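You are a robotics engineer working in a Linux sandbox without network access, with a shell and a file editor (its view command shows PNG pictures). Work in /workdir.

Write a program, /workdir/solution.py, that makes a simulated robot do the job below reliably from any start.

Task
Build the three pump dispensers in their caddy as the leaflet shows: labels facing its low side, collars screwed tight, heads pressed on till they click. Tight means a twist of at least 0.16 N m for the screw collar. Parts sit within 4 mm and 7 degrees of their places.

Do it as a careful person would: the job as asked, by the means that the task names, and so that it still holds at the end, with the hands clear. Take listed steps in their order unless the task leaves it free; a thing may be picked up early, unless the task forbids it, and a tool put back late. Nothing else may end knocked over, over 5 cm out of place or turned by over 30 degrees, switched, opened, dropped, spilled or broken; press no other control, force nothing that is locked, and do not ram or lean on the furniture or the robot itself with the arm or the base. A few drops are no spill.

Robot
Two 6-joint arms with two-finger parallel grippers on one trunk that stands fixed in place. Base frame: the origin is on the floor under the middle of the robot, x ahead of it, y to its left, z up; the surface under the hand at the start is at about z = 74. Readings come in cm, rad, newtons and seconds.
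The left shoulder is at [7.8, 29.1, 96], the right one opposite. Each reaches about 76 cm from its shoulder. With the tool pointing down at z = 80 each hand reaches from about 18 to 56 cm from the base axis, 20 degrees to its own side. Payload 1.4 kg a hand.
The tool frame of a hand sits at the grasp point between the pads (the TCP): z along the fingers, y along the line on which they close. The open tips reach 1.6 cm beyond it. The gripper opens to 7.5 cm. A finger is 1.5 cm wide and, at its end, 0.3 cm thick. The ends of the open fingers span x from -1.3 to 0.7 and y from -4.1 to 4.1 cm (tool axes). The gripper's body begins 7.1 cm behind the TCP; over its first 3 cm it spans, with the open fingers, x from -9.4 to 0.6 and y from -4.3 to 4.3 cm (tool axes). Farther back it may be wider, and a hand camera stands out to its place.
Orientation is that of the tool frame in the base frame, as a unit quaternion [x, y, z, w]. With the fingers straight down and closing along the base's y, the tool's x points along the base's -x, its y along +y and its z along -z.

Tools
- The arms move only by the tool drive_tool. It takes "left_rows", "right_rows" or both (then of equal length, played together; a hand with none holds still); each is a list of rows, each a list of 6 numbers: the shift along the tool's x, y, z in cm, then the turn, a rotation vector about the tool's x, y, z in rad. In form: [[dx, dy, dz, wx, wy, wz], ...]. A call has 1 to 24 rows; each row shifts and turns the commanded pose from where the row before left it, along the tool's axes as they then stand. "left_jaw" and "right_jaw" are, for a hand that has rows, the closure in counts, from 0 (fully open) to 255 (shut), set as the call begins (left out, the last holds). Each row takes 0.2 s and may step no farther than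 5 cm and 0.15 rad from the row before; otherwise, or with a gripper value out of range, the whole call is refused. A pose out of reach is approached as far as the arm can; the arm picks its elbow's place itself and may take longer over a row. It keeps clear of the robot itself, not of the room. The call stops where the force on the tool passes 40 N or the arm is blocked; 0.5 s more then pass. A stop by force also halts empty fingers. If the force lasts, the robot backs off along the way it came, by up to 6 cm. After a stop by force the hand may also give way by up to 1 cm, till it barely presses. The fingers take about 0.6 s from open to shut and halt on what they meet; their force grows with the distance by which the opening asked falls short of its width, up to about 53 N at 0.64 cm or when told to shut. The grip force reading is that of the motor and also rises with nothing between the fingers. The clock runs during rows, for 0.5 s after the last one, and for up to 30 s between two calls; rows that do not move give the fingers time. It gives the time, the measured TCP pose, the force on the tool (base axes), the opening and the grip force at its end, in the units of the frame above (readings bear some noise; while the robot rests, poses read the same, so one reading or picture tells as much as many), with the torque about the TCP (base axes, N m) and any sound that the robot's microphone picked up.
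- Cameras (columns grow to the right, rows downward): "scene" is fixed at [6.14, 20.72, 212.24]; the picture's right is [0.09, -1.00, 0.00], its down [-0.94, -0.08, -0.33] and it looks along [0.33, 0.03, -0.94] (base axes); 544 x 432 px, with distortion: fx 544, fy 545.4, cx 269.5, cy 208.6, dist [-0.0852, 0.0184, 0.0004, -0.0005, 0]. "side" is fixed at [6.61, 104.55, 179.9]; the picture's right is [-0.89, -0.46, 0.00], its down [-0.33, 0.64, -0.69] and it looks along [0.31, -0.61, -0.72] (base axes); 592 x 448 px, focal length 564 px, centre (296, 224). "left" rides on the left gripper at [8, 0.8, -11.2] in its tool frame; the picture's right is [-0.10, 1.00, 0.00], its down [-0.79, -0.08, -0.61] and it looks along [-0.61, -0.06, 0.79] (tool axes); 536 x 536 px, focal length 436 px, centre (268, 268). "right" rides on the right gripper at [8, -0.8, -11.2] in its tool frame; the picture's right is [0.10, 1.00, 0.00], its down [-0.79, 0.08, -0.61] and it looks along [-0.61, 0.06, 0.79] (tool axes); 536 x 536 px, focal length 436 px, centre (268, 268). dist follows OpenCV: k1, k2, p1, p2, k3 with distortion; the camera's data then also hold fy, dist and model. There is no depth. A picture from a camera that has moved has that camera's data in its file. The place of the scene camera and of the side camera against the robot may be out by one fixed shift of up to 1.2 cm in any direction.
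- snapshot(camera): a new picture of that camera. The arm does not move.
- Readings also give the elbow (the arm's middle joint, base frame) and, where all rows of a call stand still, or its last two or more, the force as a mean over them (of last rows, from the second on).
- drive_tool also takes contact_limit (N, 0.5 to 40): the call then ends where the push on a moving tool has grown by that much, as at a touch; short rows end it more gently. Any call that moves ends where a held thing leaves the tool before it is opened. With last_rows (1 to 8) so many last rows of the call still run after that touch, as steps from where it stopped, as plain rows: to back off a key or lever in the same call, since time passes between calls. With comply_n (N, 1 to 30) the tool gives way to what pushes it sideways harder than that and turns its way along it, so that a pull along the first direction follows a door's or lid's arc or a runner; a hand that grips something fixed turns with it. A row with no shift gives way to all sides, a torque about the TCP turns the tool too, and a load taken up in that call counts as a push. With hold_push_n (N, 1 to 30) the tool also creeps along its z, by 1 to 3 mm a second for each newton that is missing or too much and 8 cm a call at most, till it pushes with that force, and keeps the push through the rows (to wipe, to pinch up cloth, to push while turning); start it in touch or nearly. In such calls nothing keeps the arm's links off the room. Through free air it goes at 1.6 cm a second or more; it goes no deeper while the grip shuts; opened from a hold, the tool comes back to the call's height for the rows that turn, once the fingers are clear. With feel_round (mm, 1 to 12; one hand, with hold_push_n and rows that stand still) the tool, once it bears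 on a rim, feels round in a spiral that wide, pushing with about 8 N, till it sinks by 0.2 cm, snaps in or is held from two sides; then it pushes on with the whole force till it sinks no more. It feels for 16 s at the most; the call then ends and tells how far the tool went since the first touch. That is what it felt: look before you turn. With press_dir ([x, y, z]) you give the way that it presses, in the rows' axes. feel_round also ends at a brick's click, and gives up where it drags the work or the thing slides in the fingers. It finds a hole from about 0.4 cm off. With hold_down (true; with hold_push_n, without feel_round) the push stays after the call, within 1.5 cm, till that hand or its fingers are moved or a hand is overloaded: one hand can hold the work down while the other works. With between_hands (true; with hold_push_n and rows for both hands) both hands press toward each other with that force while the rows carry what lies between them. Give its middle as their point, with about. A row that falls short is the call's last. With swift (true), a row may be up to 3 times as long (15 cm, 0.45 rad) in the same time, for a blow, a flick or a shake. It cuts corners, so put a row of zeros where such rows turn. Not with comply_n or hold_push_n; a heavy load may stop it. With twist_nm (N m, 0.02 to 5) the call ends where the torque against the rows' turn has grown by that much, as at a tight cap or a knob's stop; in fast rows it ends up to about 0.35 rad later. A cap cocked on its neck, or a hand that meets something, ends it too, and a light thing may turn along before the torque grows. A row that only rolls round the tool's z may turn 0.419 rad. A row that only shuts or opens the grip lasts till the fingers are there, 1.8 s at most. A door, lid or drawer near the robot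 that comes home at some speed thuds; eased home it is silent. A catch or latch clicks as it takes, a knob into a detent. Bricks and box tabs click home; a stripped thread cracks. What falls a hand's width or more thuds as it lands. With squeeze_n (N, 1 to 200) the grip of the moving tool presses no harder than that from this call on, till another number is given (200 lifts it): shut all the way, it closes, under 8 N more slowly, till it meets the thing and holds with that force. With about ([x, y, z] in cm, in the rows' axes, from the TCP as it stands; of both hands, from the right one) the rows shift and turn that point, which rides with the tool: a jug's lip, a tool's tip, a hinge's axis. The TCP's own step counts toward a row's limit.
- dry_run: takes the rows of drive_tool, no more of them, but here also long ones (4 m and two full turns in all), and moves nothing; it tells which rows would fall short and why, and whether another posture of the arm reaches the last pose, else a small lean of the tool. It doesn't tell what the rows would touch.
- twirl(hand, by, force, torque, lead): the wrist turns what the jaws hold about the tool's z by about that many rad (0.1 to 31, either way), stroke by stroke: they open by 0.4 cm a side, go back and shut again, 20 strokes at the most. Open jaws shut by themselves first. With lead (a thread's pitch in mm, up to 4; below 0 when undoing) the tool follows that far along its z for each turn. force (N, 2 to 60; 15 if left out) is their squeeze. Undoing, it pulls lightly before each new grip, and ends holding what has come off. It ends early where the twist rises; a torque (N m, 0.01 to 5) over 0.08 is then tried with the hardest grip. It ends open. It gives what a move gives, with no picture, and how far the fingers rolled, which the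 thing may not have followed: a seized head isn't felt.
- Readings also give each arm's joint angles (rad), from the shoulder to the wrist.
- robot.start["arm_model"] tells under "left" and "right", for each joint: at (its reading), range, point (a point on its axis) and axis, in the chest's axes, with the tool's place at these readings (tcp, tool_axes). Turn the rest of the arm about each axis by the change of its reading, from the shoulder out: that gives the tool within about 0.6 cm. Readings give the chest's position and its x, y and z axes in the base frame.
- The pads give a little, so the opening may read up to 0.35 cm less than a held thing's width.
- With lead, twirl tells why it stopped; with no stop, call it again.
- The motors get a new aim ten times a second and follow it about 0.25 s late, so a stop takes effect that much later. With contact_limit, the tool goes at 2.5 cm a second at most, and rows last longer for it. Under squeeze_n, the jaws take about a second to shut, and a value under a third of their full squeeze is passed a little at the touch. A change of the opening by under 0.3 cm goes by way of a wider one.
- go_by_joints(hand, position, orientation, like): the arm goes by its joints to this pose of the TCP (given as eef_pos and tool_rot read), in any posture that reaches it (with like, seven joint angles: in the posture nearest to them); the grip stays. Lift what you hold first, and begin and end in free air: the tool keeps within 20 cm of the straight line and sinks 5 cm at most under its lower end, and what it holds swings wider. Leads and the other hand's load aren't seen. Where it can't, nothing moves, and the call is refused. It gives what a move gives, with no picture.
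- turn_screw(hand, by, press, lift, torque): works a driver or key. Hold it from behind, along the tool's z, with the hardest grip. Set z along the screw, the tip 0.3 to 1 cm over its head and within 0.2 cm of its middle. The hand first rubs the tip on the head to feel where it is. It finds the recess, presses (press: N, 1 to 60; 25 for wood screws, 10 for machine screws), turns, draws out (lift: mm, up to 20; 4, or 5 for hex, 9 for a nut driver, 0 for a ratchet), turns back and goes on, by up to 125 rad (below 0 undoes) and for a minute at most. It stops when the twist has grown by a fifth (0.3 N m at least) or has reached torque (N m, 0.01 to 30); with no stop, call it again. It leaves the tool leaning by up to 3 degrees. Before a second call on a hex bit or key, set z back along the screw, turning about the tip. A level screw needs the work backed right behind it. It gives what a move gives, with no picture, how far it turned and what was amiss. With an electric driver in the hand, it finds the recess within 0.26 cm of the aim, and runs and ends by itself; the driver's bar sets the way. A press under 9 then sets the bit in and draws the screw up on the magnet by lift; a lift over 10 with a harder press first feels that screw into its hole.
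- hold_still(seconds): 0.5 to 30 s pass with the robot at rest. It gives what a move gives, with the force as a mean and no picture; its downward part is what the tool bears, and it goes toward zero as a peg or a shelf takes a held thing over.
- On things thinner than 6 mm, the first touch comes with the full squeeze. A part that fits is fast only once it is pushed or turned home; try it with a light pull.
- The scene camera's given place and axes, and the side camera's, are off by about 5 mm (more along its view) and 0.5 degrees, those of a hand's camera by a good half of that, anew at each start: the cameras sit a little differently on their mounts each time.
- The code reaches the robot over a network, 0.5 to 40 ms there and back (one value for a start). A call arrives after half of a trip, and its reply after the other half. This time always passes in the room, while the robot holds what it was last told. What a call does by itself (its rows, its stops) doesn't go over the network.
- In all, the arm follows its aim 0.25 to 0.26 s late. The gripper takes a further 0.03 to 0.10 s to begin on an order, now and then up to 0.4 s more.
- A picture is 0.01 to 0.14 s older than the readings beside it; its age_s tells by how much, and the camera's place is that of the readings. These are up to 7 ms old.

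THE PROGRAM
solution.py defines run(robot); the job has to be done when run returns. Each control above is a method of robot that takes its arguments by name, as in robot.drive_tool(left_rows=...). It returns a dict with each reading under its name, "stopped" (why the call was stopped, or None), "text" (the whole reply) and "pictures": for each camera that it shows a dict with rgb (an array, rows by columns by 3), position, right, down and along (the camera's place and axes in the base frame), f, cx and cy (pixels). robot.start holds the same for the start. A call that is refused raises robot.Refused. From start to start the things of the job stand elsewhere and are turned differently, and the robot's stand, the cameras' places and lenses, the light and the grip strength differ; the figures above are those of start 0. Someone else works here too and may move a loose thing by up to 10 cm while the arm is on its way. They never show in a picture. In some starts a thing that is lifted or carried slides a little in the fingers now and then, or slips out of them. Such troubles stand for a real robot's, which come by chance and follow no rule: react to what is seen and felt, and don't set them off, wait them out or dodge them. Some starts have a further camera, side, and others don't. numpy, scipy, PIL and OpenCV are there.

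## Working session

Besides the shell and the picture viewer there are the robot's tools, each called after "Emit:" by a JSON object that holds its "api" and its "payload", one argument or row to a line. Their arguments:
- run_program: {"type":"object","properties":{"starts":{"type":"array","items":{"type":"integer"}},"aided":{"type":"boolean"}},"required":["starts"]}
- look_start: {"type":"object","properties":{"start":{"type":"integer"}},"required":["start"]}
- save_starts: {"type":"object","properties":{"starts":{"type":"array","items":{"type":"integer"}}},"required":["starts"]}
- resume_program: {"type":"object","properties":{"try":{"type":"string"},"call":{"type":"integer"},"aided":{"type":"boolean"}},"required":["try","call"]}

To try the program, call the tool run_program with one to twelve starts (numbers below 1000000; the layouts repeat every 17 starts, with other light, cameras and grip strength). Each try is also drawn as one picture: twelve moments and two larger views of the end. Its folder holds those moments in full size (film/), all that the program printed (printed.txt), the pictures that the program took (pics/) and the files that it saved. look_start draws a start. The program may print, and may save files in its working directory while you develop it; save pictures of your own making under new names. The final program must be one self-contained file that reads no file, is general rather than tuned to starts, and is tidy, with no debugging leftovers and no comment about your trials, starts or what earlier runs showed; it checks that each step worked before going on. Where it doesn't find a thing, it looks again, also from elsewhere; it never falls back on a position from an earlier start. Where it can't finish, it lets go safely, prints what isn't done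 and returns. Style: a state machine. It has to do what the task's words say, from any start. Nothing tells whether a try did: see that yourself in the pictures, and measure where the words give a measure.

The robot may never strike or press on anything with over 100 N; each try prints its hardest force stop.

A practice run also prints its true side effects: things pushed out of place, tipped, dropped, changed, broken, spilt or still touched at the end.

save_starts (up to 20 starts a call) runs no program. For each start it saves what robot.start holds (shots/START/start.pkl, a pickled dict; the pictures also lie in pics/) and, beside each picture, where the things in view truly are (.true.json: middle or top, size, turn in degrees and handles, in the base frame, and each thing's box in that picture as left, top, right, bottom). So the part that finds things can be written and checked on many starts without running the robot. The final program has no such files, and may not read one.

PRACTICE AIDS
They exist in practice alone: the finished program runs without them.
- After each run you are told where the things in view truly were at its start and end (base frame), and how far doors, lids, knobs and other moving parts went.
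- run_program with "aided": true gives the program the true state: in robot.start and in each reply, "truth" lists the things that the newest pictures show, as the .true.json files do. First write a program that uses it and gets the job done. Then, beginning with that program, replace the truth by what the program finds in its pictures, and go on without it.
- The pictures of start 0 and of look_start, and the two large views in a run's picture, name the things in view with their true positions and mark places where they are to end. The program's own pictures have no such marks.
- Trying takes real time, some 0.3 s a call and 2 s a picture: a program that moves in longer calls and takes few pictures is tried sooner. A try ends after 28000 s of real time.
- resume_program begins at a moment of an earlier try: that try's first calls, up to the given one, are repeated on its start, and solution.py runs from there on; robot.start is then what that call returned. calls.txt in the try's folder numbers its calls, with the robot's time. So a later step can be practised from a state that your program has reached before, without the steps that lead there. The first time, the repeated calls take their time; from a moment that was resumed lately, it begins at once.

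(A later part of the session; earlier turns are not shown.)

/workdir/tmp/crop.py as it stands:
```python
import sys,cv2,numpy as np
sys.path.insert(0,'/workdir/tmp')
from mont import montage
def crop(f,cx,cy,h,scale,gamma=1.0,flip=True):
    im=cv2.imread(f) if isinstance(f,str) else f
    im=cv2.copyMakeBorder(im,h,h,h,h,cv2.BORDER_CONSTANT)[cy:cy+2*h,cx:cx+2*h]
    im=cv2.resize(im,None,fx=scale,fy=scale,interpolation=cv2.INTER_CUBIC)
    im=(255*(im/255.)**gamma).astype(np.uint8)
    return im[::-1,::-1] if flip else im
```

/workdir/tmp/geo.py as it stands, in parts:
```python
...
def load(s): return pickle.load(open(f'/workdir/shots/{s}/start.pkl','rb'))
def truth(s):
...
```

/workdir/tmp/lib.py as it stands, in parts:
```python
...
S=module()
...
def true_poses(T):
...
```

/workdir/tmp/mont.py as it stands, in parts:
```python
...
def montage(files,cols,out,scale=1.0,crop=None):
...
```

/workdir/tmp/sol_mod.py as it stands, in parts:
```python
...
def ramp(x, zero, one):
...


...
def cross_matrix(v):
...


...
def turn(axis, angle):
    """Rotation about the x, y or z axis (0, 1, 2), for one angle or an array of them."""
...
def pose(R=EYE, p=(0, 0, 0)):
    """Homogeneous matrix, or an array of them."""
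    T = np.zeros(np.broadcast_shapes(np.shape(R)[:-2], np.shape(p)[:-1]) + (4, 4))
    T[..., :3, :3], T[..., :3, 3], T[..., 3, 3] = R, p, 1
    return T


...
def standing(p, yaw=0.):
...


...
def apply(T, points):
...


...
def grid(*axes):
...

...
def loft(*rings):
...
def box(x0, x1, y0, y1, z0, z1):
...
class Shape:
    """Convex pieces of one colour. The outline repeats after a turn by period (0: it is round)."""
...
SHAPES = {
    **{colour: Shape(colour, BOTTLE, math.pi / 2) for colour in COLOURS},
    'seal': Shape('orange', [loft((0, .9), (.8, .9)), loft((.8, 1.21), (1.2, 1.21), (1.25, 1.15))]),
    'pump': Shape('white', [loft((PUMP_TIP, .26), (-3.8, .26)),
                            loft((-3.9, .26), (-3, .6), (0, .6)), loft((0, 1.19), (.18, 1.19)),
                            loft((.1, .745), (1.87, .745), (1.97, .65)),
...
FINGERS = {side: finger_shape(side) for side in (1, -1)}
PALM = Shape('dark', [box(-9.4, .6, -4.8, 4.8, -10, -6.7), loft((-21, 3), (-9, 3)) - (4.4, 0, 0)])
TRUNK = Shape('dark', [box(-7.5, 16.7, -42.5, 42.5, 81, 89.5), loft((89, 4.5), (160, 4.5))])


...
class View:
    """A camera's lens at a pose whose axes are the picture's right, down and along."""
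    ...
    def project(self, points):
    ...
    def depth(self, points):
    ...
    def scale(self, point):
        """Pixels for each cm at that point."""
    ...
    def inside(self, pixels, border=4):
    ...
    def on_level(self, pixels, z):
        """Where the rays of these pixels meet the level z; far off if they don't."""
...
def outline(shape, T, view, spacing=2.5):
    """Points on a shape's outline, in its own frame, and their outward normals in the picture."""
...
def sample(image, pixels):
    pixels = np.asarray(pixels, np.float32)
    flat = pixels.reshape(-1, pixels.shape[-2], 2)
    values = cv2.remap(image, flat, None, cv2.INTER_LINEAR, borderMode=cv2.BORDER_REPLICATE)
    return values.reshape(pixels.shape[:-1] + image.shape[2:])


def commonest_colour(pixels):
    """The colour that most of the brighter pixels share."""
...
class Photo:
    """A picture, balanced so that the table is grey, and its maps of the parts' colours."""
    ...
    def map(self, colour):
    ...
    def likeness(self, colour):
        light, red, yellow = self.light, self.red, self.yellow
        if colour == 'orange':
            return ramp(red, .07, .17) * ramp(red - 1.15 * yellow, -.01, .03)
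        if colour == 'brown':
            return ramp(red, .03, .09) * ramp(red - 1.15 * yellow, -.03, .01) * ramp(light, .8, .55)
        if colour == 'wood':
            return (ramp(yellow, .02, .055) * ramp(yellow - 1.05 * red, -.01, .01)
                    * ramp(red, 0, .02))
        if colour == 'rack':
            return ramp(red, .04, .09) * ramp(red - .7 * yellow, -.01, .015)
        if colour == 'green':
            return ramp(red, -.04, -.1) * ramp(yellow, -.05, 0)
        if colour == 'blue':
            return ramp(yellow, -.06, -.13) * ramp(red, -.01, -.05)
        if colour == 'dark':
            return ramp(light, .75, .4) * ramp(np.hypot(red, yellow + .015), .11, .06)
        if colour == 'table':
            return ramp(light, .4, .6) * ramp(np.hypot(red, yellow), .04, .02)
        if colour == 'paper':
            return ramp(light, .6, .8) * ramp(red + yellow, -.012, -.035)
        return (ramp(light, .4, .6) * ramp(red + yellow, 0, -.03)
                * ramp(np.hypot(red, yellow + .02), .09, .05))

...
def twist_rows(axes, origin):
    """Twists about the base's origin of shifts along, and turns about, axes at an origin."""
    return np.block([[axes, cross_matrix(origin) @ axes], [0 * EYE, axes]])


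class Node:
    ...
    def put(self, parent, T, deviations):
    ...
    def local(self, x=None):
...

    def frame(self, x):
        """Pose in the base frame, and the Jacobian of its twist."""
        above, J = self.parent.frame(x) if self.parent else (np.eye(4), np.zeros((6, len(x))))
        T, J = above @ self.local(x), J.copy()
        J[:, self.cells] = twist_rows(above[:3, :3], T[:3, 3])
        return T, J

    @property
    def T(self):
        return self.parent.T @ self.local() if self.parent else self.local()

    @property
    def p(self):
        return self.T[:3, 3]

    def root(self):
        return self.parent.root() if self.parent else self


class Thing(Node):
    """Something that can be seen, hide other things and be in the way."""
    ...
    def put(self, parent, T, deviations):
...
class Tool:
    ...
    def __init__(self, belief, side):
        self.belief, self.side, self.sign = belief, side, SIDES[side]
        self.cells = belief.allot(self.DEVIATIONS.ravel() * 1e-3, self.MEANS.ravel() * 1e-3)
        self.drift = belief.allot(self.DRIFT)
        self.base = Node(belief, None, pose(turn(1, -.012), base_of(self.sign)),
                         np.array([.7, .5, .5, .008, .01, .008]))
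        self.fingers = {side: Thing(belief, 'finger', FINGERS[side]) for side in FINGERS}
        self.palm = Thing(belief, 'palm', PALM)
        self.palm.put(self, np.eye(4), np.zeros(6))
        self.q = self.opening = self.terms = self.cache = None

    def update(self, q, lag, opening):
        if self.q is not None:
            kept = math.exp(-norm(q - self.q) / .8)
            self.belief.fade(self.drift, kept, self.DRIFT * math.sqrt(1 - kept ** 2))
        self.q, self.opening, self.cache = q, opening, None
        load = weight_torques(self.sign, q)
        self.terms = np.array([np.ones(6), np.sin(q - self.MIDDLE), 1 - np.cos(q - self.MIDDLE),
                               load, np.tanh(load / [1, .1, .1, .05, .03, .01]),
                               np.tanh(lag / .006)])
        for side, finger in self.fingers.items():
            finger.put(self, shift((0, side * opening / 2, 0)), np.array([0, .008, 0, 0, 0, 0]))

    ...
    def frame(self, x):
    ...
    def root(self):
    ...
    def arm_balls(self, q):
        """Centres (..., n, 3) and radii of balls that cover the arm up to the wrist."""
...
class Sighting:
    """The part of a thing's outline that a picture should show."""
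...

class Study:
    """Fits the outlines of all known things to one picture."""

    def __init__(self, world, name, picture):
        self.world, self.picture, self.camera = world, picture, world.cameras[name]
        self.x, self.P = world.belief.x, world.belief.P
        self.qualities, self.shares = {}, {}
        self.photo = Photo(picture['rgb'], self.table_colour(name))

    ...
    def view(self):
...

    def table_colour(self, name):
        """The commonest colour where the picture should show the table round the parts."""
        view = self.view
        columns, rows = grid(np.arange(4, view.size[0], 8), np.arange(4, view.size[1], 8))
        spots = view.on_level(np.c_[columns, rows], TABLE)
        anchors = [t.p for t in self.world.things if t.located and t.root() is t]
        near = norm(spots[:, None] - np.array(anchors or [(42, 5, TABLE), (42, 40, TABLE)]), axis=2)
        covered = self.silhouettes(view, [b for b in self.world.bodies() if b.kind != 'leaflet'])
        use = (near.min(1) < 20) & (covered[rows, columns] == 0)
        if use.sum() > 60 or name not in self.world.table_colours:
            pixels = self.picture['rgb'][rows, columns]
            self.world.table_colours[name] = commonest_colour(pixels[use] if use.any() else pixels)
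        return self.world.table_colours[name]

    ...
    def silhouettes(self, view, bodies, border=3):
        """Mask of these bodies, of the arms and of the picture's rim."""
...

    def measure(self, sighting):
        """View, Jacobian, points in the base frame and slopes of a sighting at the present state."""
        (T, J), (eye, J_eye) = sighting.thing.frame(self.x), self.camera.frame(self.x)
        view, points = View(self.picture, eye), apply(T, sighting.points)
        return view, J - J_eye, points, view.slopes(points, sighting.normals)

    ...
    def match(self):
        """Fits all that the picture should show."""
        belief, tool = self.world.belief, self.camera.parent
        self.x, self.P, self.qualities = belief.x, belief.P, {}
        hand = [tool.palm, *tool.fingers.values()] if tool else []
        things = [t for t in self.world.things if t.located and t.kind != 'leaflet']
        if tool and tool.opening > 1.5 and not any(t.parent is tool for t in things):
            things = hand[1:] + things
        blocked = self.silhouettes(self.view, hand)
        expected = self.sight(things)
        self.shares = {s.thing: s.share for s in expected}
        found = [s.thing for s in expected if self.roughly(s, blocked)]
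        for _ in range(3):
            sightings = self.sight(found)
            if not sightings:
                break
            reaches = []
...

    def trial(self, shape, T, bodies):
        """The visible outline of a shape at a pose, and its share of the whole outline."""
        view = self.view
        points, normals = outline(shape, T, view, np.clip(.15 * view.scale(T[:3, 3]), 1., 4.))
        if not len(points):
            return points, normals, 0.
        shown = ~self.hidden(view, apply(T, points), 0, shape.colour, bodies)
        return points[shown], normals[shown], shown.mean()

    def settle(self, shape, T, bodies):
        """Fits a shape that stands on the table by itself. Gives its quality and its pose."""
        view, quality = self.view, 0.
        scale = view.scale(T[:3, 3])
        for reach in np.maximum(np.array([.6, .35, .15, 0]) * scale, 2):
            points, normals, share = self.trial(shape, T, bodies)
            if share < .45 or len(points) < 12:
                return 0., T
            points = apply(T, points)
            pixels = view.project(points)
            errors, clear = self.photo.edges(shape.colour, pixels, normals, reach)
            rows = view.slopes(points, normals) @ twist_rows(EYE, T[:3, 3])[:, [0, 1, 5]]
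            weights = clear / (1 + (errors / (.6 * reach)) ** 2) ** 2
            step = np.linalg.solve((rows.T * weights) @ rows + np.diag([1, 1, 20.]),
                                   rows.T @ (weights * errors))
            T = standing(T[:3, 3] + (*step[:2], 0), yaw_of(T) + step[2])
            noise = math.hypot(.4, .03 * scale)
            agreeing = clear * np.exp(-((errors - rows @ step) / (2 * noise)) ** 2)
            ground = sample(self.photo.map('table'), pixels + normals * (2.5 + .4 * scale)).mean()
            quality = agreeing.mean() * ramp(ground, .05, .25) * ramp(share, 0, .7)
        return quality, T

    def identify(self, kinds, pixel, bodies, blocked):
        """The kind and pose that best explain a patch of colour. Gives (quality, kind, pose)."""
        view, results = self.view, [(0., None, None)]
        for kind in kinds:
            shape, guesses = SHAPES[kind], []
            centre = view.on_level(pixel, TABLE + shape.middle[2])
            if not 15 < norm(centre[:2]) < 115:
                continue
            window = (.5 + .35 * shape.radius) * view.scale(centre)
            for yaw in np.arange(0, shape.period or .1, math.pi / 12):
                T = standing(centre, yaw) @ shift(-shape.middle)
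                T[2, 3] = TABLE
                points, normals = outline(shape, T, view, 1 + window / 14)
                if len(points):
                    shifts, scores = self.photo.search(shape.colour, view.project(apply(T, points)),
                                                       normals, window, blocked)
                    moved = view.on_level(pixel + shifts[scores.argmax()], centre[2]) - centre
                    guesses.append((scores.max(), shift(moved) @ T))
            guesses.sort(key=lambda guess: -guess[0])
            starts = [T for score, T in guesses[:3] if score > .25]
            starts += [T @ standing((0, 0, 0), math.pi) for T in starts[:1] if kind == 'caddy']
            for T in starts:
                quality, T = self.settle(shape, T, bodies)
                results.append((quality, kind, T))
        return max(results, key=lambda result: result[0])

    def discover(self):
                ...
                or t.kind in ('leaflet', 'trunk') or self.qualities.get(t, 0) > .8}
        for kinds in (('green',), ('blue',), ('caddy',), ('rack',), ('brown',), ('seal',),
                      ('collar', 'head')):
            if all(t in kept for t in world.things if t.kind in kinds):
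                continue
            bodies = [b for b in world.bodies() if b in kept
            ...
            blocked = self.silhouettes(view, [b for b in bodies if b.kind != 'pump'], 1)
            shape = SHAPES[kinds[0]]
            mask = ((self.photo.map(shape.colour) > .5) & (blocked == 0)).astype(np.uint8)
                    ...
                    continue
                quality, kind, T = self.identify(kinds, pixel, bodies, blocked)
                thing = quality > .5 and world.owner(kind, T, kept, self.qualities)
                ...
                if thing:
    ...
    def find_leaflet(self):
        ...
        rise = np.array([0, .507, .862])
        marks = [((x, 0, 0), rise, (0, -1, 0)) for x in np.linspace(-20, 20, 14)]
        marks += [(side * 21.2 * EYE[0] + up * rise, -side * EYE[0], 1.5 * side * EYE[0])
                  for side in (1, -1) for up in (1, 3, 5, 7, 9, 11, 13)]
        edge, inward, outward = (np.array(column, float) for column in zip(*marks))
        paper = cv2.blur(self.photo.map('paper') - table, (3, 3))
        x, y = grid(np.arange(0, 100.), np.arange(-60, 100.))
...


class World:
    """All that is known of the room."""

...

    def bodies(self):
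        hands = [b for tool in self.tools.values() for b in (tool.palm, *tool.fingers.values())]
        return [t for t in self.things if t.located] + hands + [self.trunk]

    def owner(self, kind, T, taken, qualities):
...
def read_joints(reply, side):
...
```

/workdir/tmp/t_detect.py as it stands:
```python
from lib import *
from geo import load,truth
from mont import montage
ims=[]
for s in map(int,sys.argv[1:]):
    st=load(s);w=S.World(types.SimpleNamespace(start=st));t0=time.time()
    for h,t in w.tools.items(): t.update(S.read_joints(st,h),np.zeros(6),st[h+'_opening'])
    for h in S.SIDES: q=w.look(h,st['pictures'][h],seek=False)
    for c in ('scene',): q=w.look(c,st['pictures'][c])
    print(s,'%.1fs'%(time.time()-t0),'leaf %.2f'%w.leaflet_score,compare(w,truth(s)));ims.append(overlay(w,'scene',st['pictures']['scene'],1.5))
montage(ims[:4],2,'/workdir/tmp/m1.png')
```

View /workdir/tmp/m2.png

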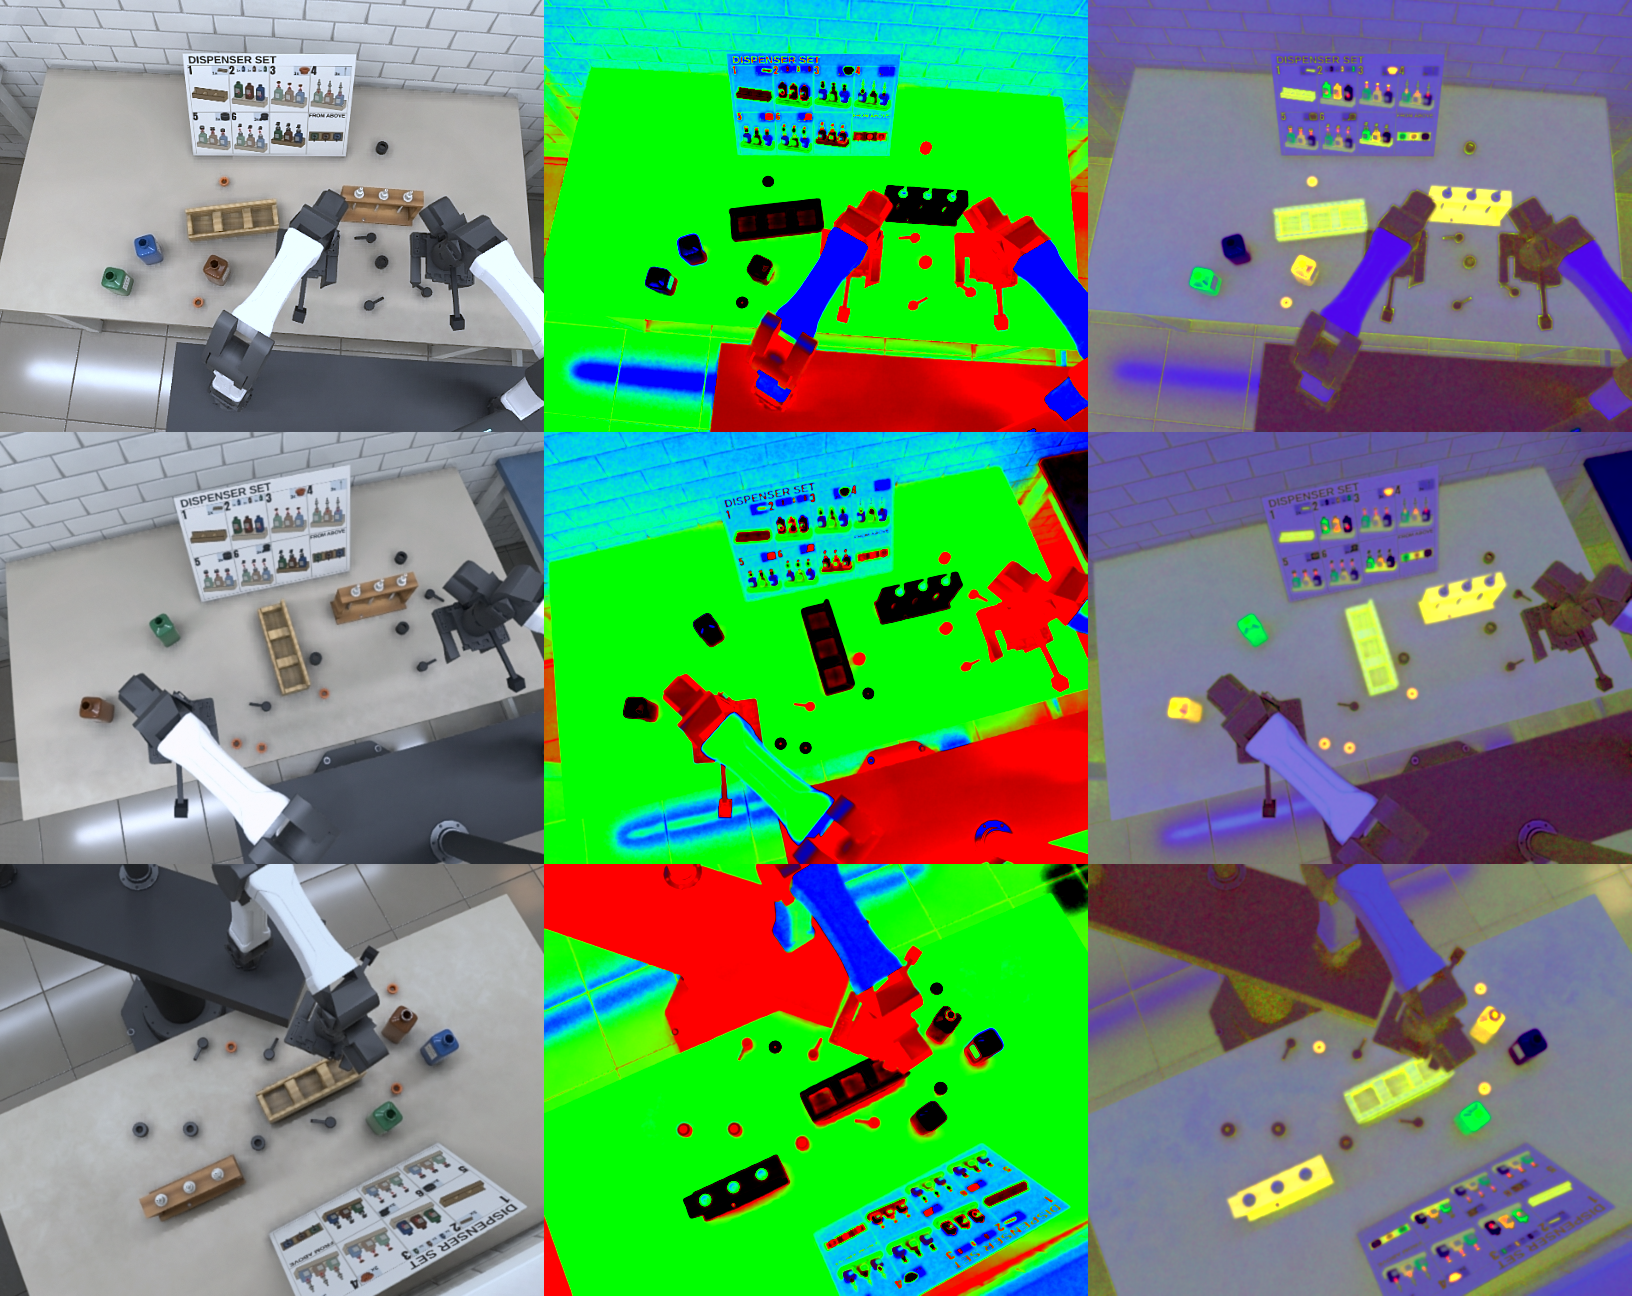

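```bash
cd /workdir; export OMP_NUM_THREADS=1 OPENBLAS_NUM_THREADS=1; cat > tmp/ed.py <<'E'
import glob
def rep(old,new,count=1):
    hits=[f for f in sorted(glob.glob('/workdir/src/*.py')) if old in open(f).read()]
    assert len(hits)==1,(len(hits),old)
    s=open(hits[0]).read();assert count==0 or s.count(old)==count,(s.count(old),old)
    open(hits[0],'w').write(s.replace(old,new))
def between(a,b,new):
    hits=[f for f in sorted(glob.glob('/workdir/src/*.py')) if a in open(f).read()]
    assert len(hits)==1,(len(hits),a)
    s=open(hits[0]).read();assert s.count(a)==1,(s.count(a),a);i=s.index(a);j=len(s) if b is None else s.index(b,i+len(a))
    open(hits[0],'w').write(s[:i]+new+s[j:])
E
python - <<'E'
import sys; sys.path[:0]=['tmp']
from ed import *
rep("""            return ramp(light, .4, .6) * ramp(np.hypot(red, yellow), .04, .02)
""","""            return ramp(light, .4, .6) * ramp(np.hypot(red, yellow), .04, .02) * (1 - self.map('paper'))
""")
rep("ramp(red + yellow, -.012, -.035)","ramp(red + yellow, -.01, -.025)")
between("        paper = cv2.blur(self.photo.map('paper')","class World:","""        paper = cv2.dilate(cv2.blur(self.photo.map('paper'), (3, 3)), np.ones((3, 3)))
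        x, y = grid(np.arange(0, 100.), np.arange(-60, 100.))
        spots = np.c_[x, y, 0 * x + TABLE][np.hypot(x, y) > 50]
        pixels = view.project(spots)[None]
        rim = np.prod([sample(cv2.blur(m, (9, 9)), pixels)[0] for m in (paper, table)], 0)
        spots, best = spots[(rim > .1) & view.inside(pixels[0])], (0, None)
        for yaw in np.radians(np.arange(-170, -9, 3)) if len(spots) else ():
            inner, outer = (view.project(spots[:, None] + points @ turn(2, yaw).T)
                            for points in (edge + inward, edge + outward))
            found = sample(paper, inner) * sample(table, outer) * view.inside(outer)
            scores = found[:, :14].mean(1) * found[:, 14:].mean(1)
            if scores.max() > best[0]:
                best = scores.max(), standing(spots[scores.argmax()], yaw)
        return best


""")
rep("marks = [((x, 0, 0), rise, (0, -1, 0))","marks = [((x, 0, 0), rise, (0, -1.5, 0))")
rep("-side * EYE[0], 1.5 * side * EYE[0])","-side * EYE[0], 1.8 * side * EYE[0])")
E
python tmp/t_detect.py 0 9 13 6 1 2 3 4 5 7 8 10 11 12 14 15 16
```

```text
0 7.6s leaf 0.94 gree 0.3/1 | blue 0.4/1 | seal 0.7 | seal 0.7 | seal -- | cadd 0.6/1 | brow 0.6/0 | rack 56,-3,91 | coll 21.3 | coll 1.1 | coll 1.3 | head 1.1/1 | head 1.1/1 | head 1.3/0 | pump 1.2 | pump 1.1 | pump 1.0 | leaflet 70,26,-86
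9 6.9s leaf 0.95 gree 0.8/0 | blue -- | seal 0.7 | seal 0.9 | seal 0.8 | cadd 1.2/180 | brow 0.6/-2 | rack 55,-4,90 | coll 0.9 | coll 1.1 | coll 1.2 | head 1.1/-1 | head 0.9/0 | head 1.1/0 | pump 1.0 | pump 1.0 | pump 1.0 | leaflet 67,19,-89
13 6.9s leaf 0.94 gree 1.1/1 | blue 1.1/2 | seal 1.3 | seal 1.4 | seal -- | cadd 1.2/-0 | brow 1.2/-3 | rack 56,38,135 | coll 1.2 | coll 1.2 | coll 1.2 | head 1.2/0 | head 1.2/0 | head 1.2/0 | pump 1.1 | pump 1.0 | pump 1.1 | leaflet 44,70,-44
6 7.2s leaf 1.00 green -- | blue 1.0/-1 | seal 0.8 | seal 0.9 | seal -- | cadd 0.8/0 | brown -- | rack 51,16,90 | coll 0.8 | coll 0.9 | coll 0.9 | head 0.8/-0 | head 0.7/-1 | head 0.9/-1 | pump 0.8 | pump 0.8 | pump 0.8 | leaflet 65,38,-98
1 6.0s leaf 0.97 green -- | blue -- | seal 0.9 | seal 0.9 | seal 0.9 | cadd 0.9/-0 | brow 1.0/1 | rack 50,-12,91 | coll 0.6 | coll 0.8 | coll 1.0 | head -- | head -- | head -- | pump 1.0 | pump 0.9 | pump 0.9 | leaflet 62,11,-89
2 7.0s leaf 0.94 gree 0.3/1 | blue -- | seal 0.2 | seal 0.5 | seal 0.4 | cadd 0.1/-0 | brown -- | rack 55,-18,90 | coll 0.2 | coll 0.3 | coll 0.3 | head 0.4/-2 | head 0.3/-1 | head 0.3/-1 | pump 0.3 | pump 0.3 | pump 0.3 | leaflet 66,11,-86
3 7.1s leaf 0.97 gree 1.2/-1 | blue 1.1/-1 | seal 1.0 | seal 0.9 | seal -- | cadd 1.5/180 | brow 1.2/2 | rack 54,-18,90 | coll 0.9 | coll 1.0 | coll 0.9 | head 1.0/-1 | head 1.1/-0 | head 1.1/1 | pump 0.8 | pump 0.8 | pump 0.9 | leaflet 68,20,-98
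4 8.4s leaf 0.99 gree 1.5/-0 | blue 1.7/-0 | seal 1.5 | seal 1.4 | seal 1.5 | cadd 1.7/-1 | brow 1.8/-1 | rack 51,15,90 | coll 1.8 | coll 1.8 | coll 1.5 | head 12.4/-30 | head 1.6/0 | head 2.0/-0 | pump 1.8 | pump 1.9 | pump 1.9 | leaflet 61,53,-92
5 5.3s leaf 0.97 gree 0.5/0 | blue -- | seal 0.5 | seal -- | seal -- | cadd 1.3/180 | brow 0.1/0 | rack 55,-19,90 | coll 1.1 | coll 0.9 | coll 1.3 | head -- | head -- | head -- | pump 1.4 | pump 1.4 | pump 1.4 | leaflet 70,10,-95
7 8.1s leaf 0.96 gree 1.0/-0 | blue 0.8/-2 | seal 1.4 | seal 1.3 | seal 0.7 | cadd 0.6/179 | brow 0.7/-1 | rack -- | coll 0.7 | coll 1.1 | collar -- | head 0.6/2 | head 1.5/-0 | head 0.7/-1 | pump -- | pump -- | pump -- | leaflet 67,21,-89
8 6.4s leaf 0.97 gree 0.9/1 | blue 0.7/-1 | seal 0.6 | seal 0.6 | seal 0.5 | cadd 0.6/0 | brow 0.8/-1 | rack 60,-13,90 | coll 0.4 | coll 0.5 | coll 0.6 | head 0.5/-1 | head 0.3/-0 | head -- | pump 0.3 | pump 0.4 | pump 0.4 | leaflet 76,25,-89
10 6.6s leaf 0.94 gree 0.9/1 | blue -- | seal 0.6 | seal -- | seal -- | cadd 0.6/-180 | brow 0.7/-0 | rack 51,-2,91 | coll 0.4 | coll 0.8 | coll 0.8 | head 0.6/2 | head 0.7/1 | head 46.0/169 | pump 1.0 | pump 0.9 | pump 0.9 | leaflet 65,31,-89
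11 6.4s leaf 0.99 gree 0.4/-0 | blue 0.7/-3 | seal 0.4 | seal 0.3 | seal -- | cadd 1.1/179 | brow 0.5/-0 | rack 55,-9,89 | coll 0.4 | coll 0.9 | coll 0.9 | head 0.5/-1 | head 0.7/0 | head 0.7/-0 | pump 1.1 | pump 1.0 | pump 1.0 | leaflet 68,24,-86
12 6.1s leaf 0.85 gree 1.3/0 | blue 1.1/2 | seal 1.5 | seal -- | seal -- | cadd 1.4/1 | brow 1.3/-0 | rack 51,-12,90 | coll 1.4 | coll 1.4 | coll 1.4 | head 1.3/-1 | head 1.4/2 | head -- | pump 1.5 | pump 1.5 | pump 1.5 | leaflet 64,8,-83
14 6.3s leaf 0.99 gree 0.5/0 | blue 0.5/0 | seal 0.4 | seal -- | seal -- | cadd 0.8/-180 | brow 0.5/-2 | rack 55,-8,90 | coll 0.3 | coll 0.3 | collar -- | head 0.4/0 | head 0.6/-0 | head 0.2/-1 | pump 0.3 | pump 0.3 | pump 0.4 | leaflet 70,17,-83
15 7.3s leaf 0.85 gree 0.5/-2 | blue 0.5/-2 | seal 0.5 | seal 0.5 | seal 0.2 | cadd 1.1/-180 | brow 0.5/-0 | rack 50,7,90 | coll 0.3 | coll 0.2 | coll 0.3 | head 0.1/-0 | head 0.3/-1 | head 0.2/-1 | pump 0.3 | pump 0.3 | pump 0.3 | leaflet 65,35,-86
16 8.4s leaf 0.99 gree 0.8/-3 | blue 0.8/1 | seal 0.5 | seal 0.7 | seal 0.7 | cadd 0.8/0 | brow 0.9/2 | rack 56,2,90 | coll 1.0 | coll 0.9 | coll 1.2 | head 1.1/1 | head 0.9/1 | head 6.8/95 | pump 1.1 | pump 1.0 | pump 1.0 | leaflet 70,35,-89
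```

View /workdir/tmp/m1.png

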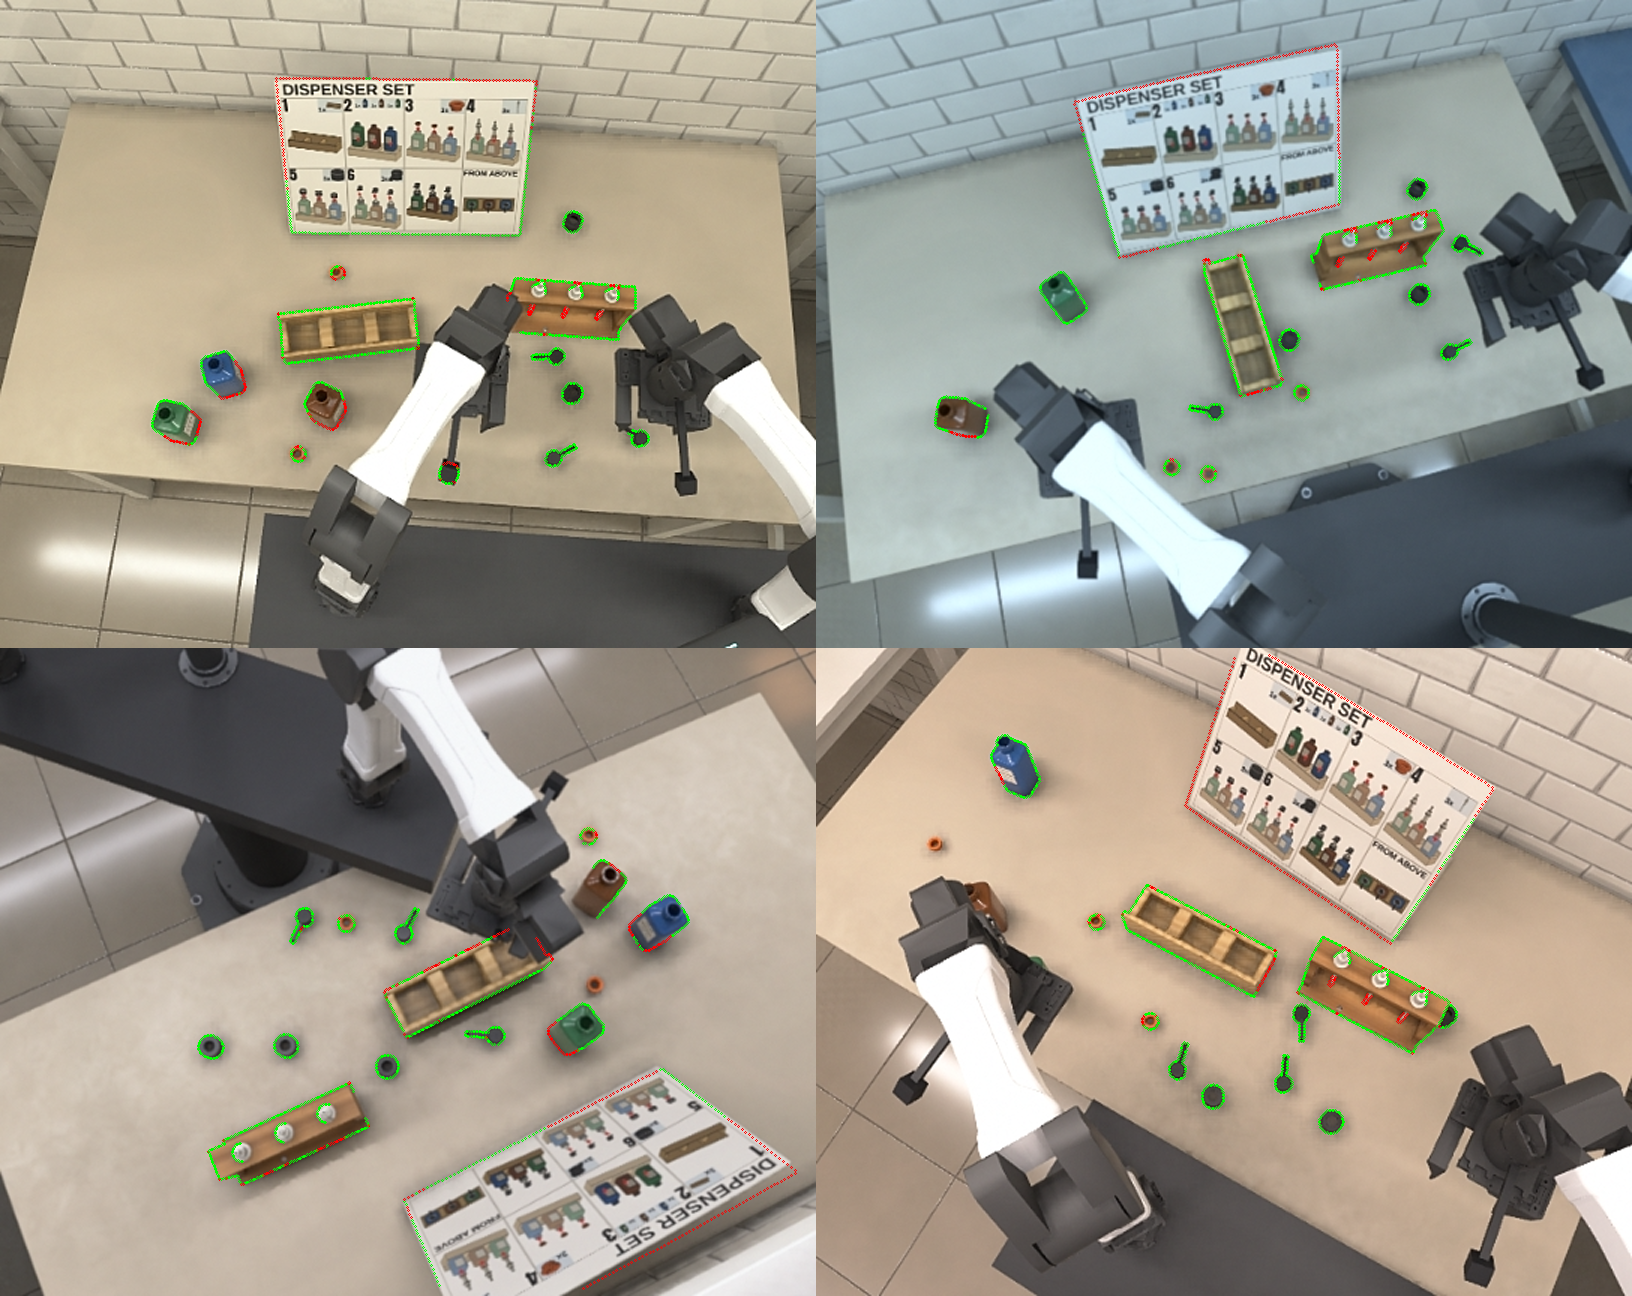

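```bash
cd /workdir; export OMP_NUM_THREADS=1 OPENBLAS_NUM_THREADS=1; python - <<'E'
import sys; sys.path[:0]=['tmp']
from ed import *
rep("""PALM = Shape('dark', [box(-9.4, .6, -4.8, 4.8, -10, -6.7), loft((-21, 3), (-9, 3)) - (4.4, 0, 0)])
""","""PALM = Shape('dark', [box(-9.4, .6, -4.8, 4.8, -10, -6.7), loft((-21, 3), (-9, 3)) - (4.4, 0, 0)])
LENS = Shape('dark', [box(6.9, 11.2, -2.5, 2.5, -14, -10), box(-2, 8, -1.3, 1.3, -14, -10.5)])
""")
rep("""        self.palm = Thing(belief, 'palm', PALM)
        self.palm.put(self, np.eye(4), np.zeros(6))
""","""        self.palm, self.lens = Thing(belief, 'palm', PALM), Thing(belief, 'lens', LENS)
        for body in (self.palm, self.lens):
            body.put(self, np.eye(4), np.zeros(6))
""")
rep("""    def bodies(self):
        hands = [b for tool in self.tools.values() for b in (tool.palm, *tool.fingers.values())]
        return [t for t in self.things if t.located] + hands + [self.trunk]
""","""    def bodies(self, camera):
        \"\"\"All that may hide something from this camera.\"\"\"
        hands = [b for tool in self.tools.values() for b in (tool.palm, *tool.fingers.values())]
        lenses = [tool.lens for tool in self.tools.values() if tool is not camera.parent]
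        return [t for t in self.things if t.located] + hands + lenses + [self.trunk]
""")
rep("self.world.bodies()","self.bodies",0)
rep("world.bodies()","self.bodies",0)
rep("""    def table_colour(self, name):""","""    @property
    def bodies(self):
        return self.world.bodies(self.camera)

    def table_colour(self, name):""")
E
cat > tmp/t_seal.py <<'E'
from lib import *
from geo import load,truth
from mont import montage
from crop import crop
ims=[]
for s in (13,6,3,5,10,12,14,11):
    st=load(s);w=S.World(types.SimpleNamespace(start=st))
    for h,t in w.tools.items(): t.update(S.read_joints(st,h),np.zeros(6),st[h+'_opening'])
    sd=S.Study(w,'scene',st['pictures']['scene']);v=sd.view;m=sd.photo.map('orange')
    for k,p,yaw in true_poses(truth(s)):
        if k!='seal':continue
        u=v.project(p+[0,0,.7]).round().astype(int);a=m[u[1]-9:u[1]+10,u[0]-9:u[0]+10]
        if a.sum()<10:continue
        c=np.array([(a.sum(0)*np.arange(19)).sum(),(a.sum(1)*np.arange(19)).sum()])/a.sum()+u-9
        q,kk,T=sd.identify(('seal',),c,sd.bodies,np.zeros_like(m));print(s,'%.2f area %.2f'%(q,(a>.5).sum()/(S.SHAPES['seal'].radius*v.scale(p))**2),end=' | ')
        c=c.round().astype(int);ims.append(np.vstack([crop(st['pictures']['scene']['rgb'][:,:,::-1].copy(),*c,10,6,flip=False),crop((np.dstack([m]*3)*255).astype('uint8'),*c,10,6,flip=False)]))
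montage(ims,12,'tmp/m1.png')
E
python tmp/t_seal.py; python -m cProfile -s cumtime tmp/t_detect.py 0 2>&1 | head -40
```

```text
13 0.41 area 2.11 | 13 0.79 area 1.75 | 13 0.74 area 1.85 | 6 0.75 area 1.96 | 6 0.51 area 2.06 | 6 0.67 area 2.09 | 3 0.83 area 1.56 | 3 0.46 area 1.87 | 3 0.62 area 2.07 | 5 0.86 area 1.56 | 5 0.30 area 1.90 | 10 0.70 area 1.95 | 10 0.54 area 1.98 | 10 0.34 area 2.10 | 12 0.60 area 1.44 | 12 0.38 area 1.94 | 12 0.00 area 1.20 | 14 0.00 area 1.17 | 14 0.64 area 2.07 | 14 0.42 area 1.99 | 11 0.62 area 1.41 | 11 0.36 area 1.84 | 11 0.50 area 1.88 | 0 9.9s leaf 0.94 gree 0.3/0 | blue 0.4/1 | seal 0.7 | seal -- | seal -- | cadd 0.6/1 | brow 0.6/0 | rack 56,-3,90 | coll 1.1 | coll 1.2 | collar -- | head 1.0/1 | head 1.0/1 | head 1.2/0 | pump 1.1 | pump 1.0 | pump 1.0 | leaflet 70,26,-86
         2252827 function calls (2068445 primitive calls) in 11.573 seconds

   Ordered by: cumulative time

   ncalls  tottime  percall  cumtime  percall filename:lineno(function)
    381/1    0.009    0.000   11.576   11.576 {built-in method builtins.exec}
        1    0.002    0.002   11.576   11.576 t_detect.py:1(<module>)
        3    0.001    0.000    9.877    3.292 sol_mod.py:1012(look)
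        1    0.004    0.004    7.290    7.290 sol_mod.py:902(discover)
       20    0.028    0.001    7.067    0.353 sol_mod.py:876(identify)
       61    0.055    0.001    4.648    0.076 sol_mod.py:854(settle)
      241    0.017    0.000    3.916    0.016 sol_mod.py:845(trial)
       56    0.008    0.000    3.480    0.062 __init__.py:1(<module>)
      251    0.305    0.001    3.135    0.012 sol_mod.py:720(hidden)
      665    0.516    0.001    2.600    0.004 sol_mod.py:347(outline)
    14333    1.027    0.000    1.708    0.000 sol_mod.py:215(hit)
     4770    0.718    0.000    1.476    0.000 sol_mod.py:316(project)
4835/4770    0.088    0.000    1.346    0.000 sol_mod.py:532(frame)
    473/3    0.008    0.000    1.333    0.444 <frozen importlib._bootstrap>:1349(_find_and_load)
    472/3    0.005    0.000    1.332    0.444 <frozen importlib._bootstrap>:1304(_find_and_load_unlocked)
    452/3    0.005    0.000    1.332    0.444 <frozen importlib._bootstrap>:911(_load_unlocked)
    367/3    0.003    0.000    1.331    0.444 <frozen importlib._bootstrap_external>:1017(exec_module)
   1114/9    0.005    0.000    1.331    0.148 <frozen importlib._bootstrap>:480(_call_with_frames_removed)
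        1    0.000    0.000    1.326    1.326 lib.py:1(<module>)
        1    0.013    0.013    1.287    1.287 sol_mod.py:933(find_leaflet)
        4    0.006    0.001    1.146    0.286 sol_mod.py:808(match)
        1    0.000    0.000    1.031    1.031 lib.py:4(module)
        1    0.000    0.000    0.981    0.981 sol_mod.py:1(<module>)
      162    0.222    0.001    0.968    0.006 sol_mod.py:948(<genexpr>)
   453/45    0.001    0.000    0.932    0.021 {built-in method builtins.__import__}
     6498    0.700    0.000    0.884    0.000 sol_mod.py:306(distort)
     5075    0.100    0.000    0.806    0.000 sol_mod.py:509(twist_rows)
      373    0.261    0.001    0.749    0.002 sol_mod.py:450(search)
    64/27    0.000    0.000    0.729    0.027 <frozen importlib._bootstrap_external>:1323(exec_module)
    64/27    0.025    0.000    0.729    0.027 {built-in method _imp.exec_dynamic}
   339/88    0.002    0.000    0.701    0.008 <frozen importlib._bootstrap>:1398(_handle_fromlist)
     5075    0.016    0.000    0.540    0.000 shape_base.py:780(block)
     2558    0.026    0.000    0.531    0.000 sol_mod.py:375(sample)
       12    0.006    0.001    0.511    0.043 sol_mod.py:737(sight)
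```

View /workdir/tmp/m1.png

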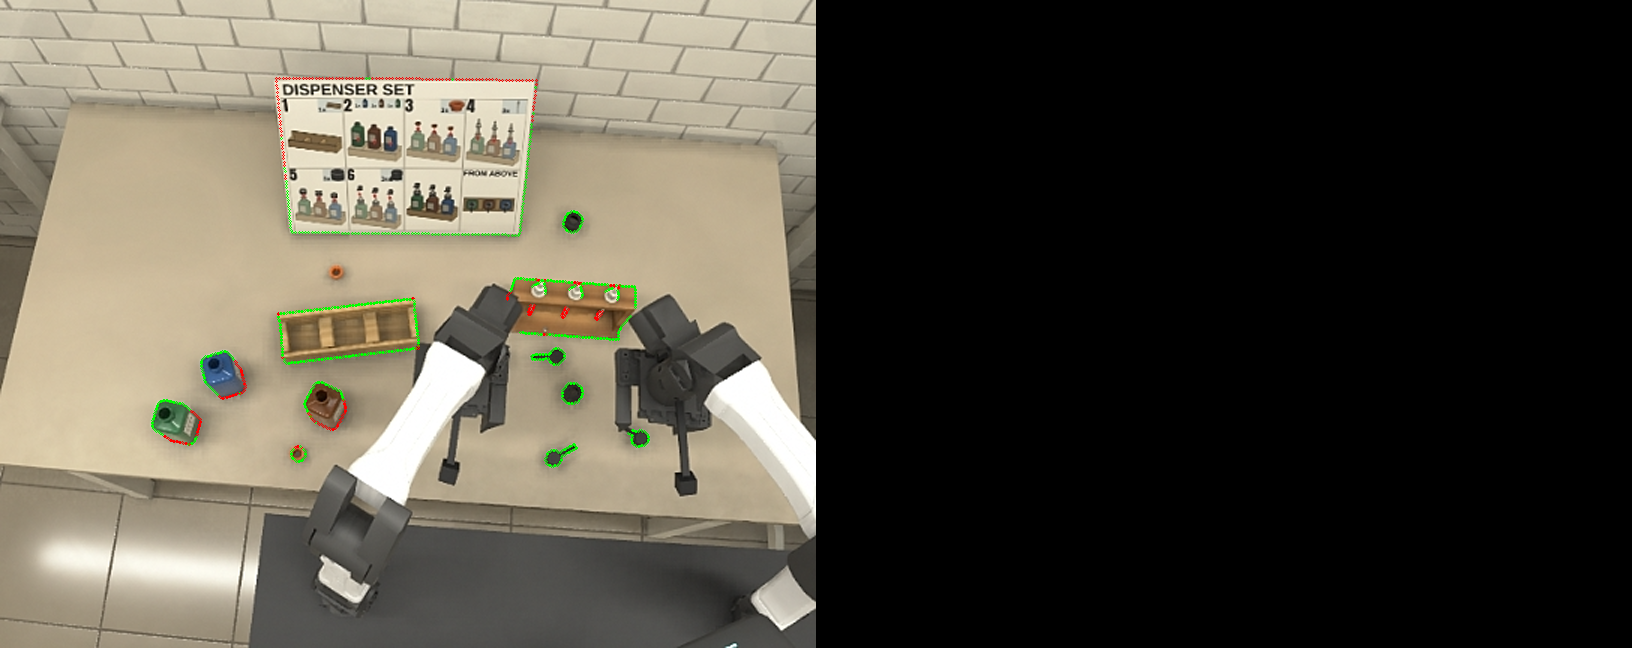

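```bash
cd /workdir; export OMP_NUM_THREADS=1 OPENBLAS_NUM_THREADS=1; python - <<'E'
import sys; sys.path[:0]=['tmp']
from ed import *
rep("""    return np.block([[axes, cross_matrix(origin) @ axes], [0 * EYE, axes]])
""","""    rows = np.zeros((6, 6))
    rows[:3, :3], rows[:3, 3:], rows[3:, 3:] = axes, cross_matrix(origin) @ axes, axes
    return rows
""")
rep("""    @property
    def T(self):
        return self.parent.T @ self.local() if self.parent else self.local()
""","""    def at(self, x):
        return self.parent.at(x) @ self.local(x) if self.parent else self.local(x)

    @property
    def T(self):
        return self.at(self.belief.x)
""")
rep("""    @property
    def T(self):
        return self.frame(self.belief.x)[0]
""","""    def at(self, x):
        return self.frame(x)[0]

    @property
    def T(self):
        return self.at(self.belief.x)
""")
rep("""    T = np.zeros(np.broadcast_shapes(np.shape(R)[:-2], np.shape(p)[:-1]) + (4, 4))
""","""    T = np.zeros(max(R.shape[:-2], np.shape(p)[:-1], key=len) + (4, 4))
""")
between("class Study:","    def measure(self, sighting):",'''class Scenery:
    """Bodies and arms as they stand before one camera, to tell what hides what."""

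    def __init__(self, view, bodies, balls, x):
        self.view = view
        self.pieces = [(body, piece, T) for body in bodies for T in [body.at(x)]
                       for piece in body.shape.pieces]
        self.middles = np.array([apply(T, piece.middle) for _, piece, T in self.pieces]) - view.p
        self.radii = np.array([piece.radius for _, piece, _ in self.pieces]) + .12
        self.balls = np.vstack([centres for centres, _ in balls]) - view.p
        self.ball_radii = np.concatenate([radii for _, radii in balls])

    def mask(self, border):
        """Pixels that show the bodies, the arms or the picture's rim."""
        view = self.view
        mask = np.ones(view.size[::-1], np.float32)
        mask[1:-1, 1:-1] = 0
        for _, piece, T in self.pieces:
            corners = apply(T, piece.points)
            if view.depth(corners).min() > .5:
                pixels = np.clip(view.project(corners), -9999, 9999).astype(np.int32)
                cv2.fillConvexPoly(mask, cv2.convexHull(pixels), 1)
        for centre, radius in zip(self.balls + view.p, self.ball_radii):
            if view.depth(centre) > radius:
                pixel = tuple(int(v) for v in view.project(centre))
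                cv2.circle(mask, pixel, int(radius * view.scale(centre)), 1, -1)
        return cv2.dilate(mask, np.ones((2 * border + 1,) * 2))

    def hides(self, points, colour, owner=None):
        """Which points lie out of view, behind another body or before one of their own colour."""
        rays = points - self.view.p
        lengths = (rays * rays).sum(1)[:, None]
        along = np.clip(rays @ self.balls.T / lengths, 0, 1)
        miss = (self.balls ** 2).sum(1) - 2 * along * (rays @ self.balls.T) + along ** 2 * lengths
        bad = (miss < self.ball_radii ** 2).any(1) | ~self.view.inside(self.view.project(points))
        miss = (self.middles ** 2).sum(1) - np.maximum(rays @ self.middles.T, 0) ** 2 / lengths
        for k in np.flatnonzero((miss < self.radii ** 2).any(0)):
            body, piece, T = self.pieces[k]
            if body is not owner:
                entry = piece.hit((self.view.p - T[:3, 3]) @ T[:3, :3], rays @ T[:3, :3], .12)
                bad |= entry < (np.inf if body.shape.colour == colour else 1)
        return bad


class Study:
    """Fits the outlines of all known things to one picture."""

    def __init__(self, world, name, picture):
        self.world, self.picture, self.camera = world, picture, world.cameras[name]
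        self.x, self.P = world.belief.x, world.belief.P
        self.qualities, self.shares = {}, {}
        self.photo = Photo(picture['rgb'], self.table_colour(name))

    @property
    def view(self):
        return View(self.picture, self.camera.at(self.x))

    @property
    def bodies(self):
        return self.world.bodies(self.camera)

    def scenery(self, bodies):
        arms = [tool for tool in self.world.tools.values() if tool is not self.camera.parent]
        return Scenery(self.view, bodies, [tool.balls for tool in arms], self.x)

    def table_colour(self, name):
        """The commonest colour where the picture should show the table round the parts."""
        view = self.view
        columns, rows = grid(np.arange(4, view.size[0], 10), np.arange(4, view.size[1], 10))
        spots = view.on_level(np.c_[columns, rows], TABLE)
        anchors = [t.p for t in self.world.things if t.located and t.root() is t]
        near = norm(spots[:, None] - np.array(anchors or [(42, 5, TABLE), (42, 40, TABLE)]), axis=2)
        use = (near.min(1) < 20) & (self.scenery(self.bodies).mask(3)[rows, columns] == 0)
        if use.sum() > 40 or name not in self.world.table_colours:
            pixels = self.picture['rgb'][rows, columns]
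            self.world.table_colours[name] = commonest_colour(pixels[use] if use.any() else pixels)
        return self.world.table_colours[name]

    def sight(self, things):
        view, scenery, sightings = self.view, self.scenery(self.bodies), []
        for thing in things:
            T = thing.at(self.x)
            middle = apply(T, thing.shape.middle)
            scale = view.scale(middle)
            if view.depth(middle) < 3 or not view.inside(view.project(middle),
                                                         -1.5 * thing.shape.radius * scale):
                continue
            points, normals = outline(thing.shape, T, view, np.clip(.12 * scale, 1., 3.))
            shown = ~scenery.hides(apply(T, points), thing.shape.colour, thing)
            if thing.kind == 'finger':
                shown &= points[:, 2] > -4.5
            if shown.sum() >= min(40, max(12, .35 * len(shown))):
                sightings.append(Sighting(thing, points[shown], normals[shown], shown.mean()))
        return sightings

''')
rep("""        self.q = self.opening = self.terms = self.cache = None""","""        self.q = self.opening = self.terms = self.cache = self.balls = None""")
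rep("""        for side, finger in self.fingers.items():
            finger.put(""","""        self.balls = self.arm_balls(q)
        for side, finger in self.fingers.items():
            finger.put(""")
rep("blocked = self.silhouettes(self.view, hand)","blocked = self.scenery(hand or [self.world.trunk]).mask(3)")
between("    def trial(self, shape, T, bodies):","            pixels = view.project(points)\n            errors, clear",'''    def settle(self, shape, T, scenery):
        """Fits a shape that stands on the table by itself. Gives its quality and its pose."""
        view, quality = self.view, 0.
        scale = view.scale(T[:3, 3])
        for reach in np.maximum(np.array([.5, .2, 0]) * scale, 2):
            points, normals = outline(shape, T, view, np.clip(.15 * scale, 1., 4.))
            points = apply(T, points)
            shown = ~scenery.hides(points, shape.colour)
            if shown.sum() < max(12, .45 * len(shown)):
                return 0., T
            points, normals, share = points[shown], normals[shown], shown.mean()
''')
rep("def identify(self, kinds, pixel, bodies, blocked):","def identify(self, kinds, pixel, scenery, blocked):")
rep("self.settle(shape, T, bodies)","self.settle(shape, T, scenery)")
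between("            bodies = [b for b in self.bodies if b in kept","            shape = SHAPES[kinds[0]]","""            scenery = self.scenery([b for b in self.bodies if b in kept
                                    or b.kind not in kinds and self.qualities.get(b, 0) > .5])
            blocked = scenery.mask(1)
""")
rep("self.identify(kinds, pixel, bodies, blocked)","self.identify(kinds, pixel, scenery, blocked)")
rep("for score, T in guesses[:3] if score > .25]","for score, T in guesses[:2] if score > .25]")
rep("""    flat = pixels.reshape(-1, pixels.shape[-2], 2)
""","""    flat = pixels.reshape(-1, pixels.shape[-2], 2)
""")
E
sed -i 's/c,sd.bodies,np/c,sd.scenery(sd.bodies),np/' tmp/t_seal.py; python tmp/t_detect.py 0;  python tmp/t_seal.py >/dev/null
```

```text
0 5.3s leaf 0.96 gree 0.3/0 | blue 0.4/1 | seal 0.7 | seal -- | seal -- | cadd 0.6/1 | brow 0.6/0 | rack 56,-3,90 | coll 1.1 | coll 1.2 | collar -- | head 1.0/1 | head 1.0/1 | head 1.2/0 | pump 1.1 | pump 1.0 | pump 1.0 | leaflet 70,26,-86
```

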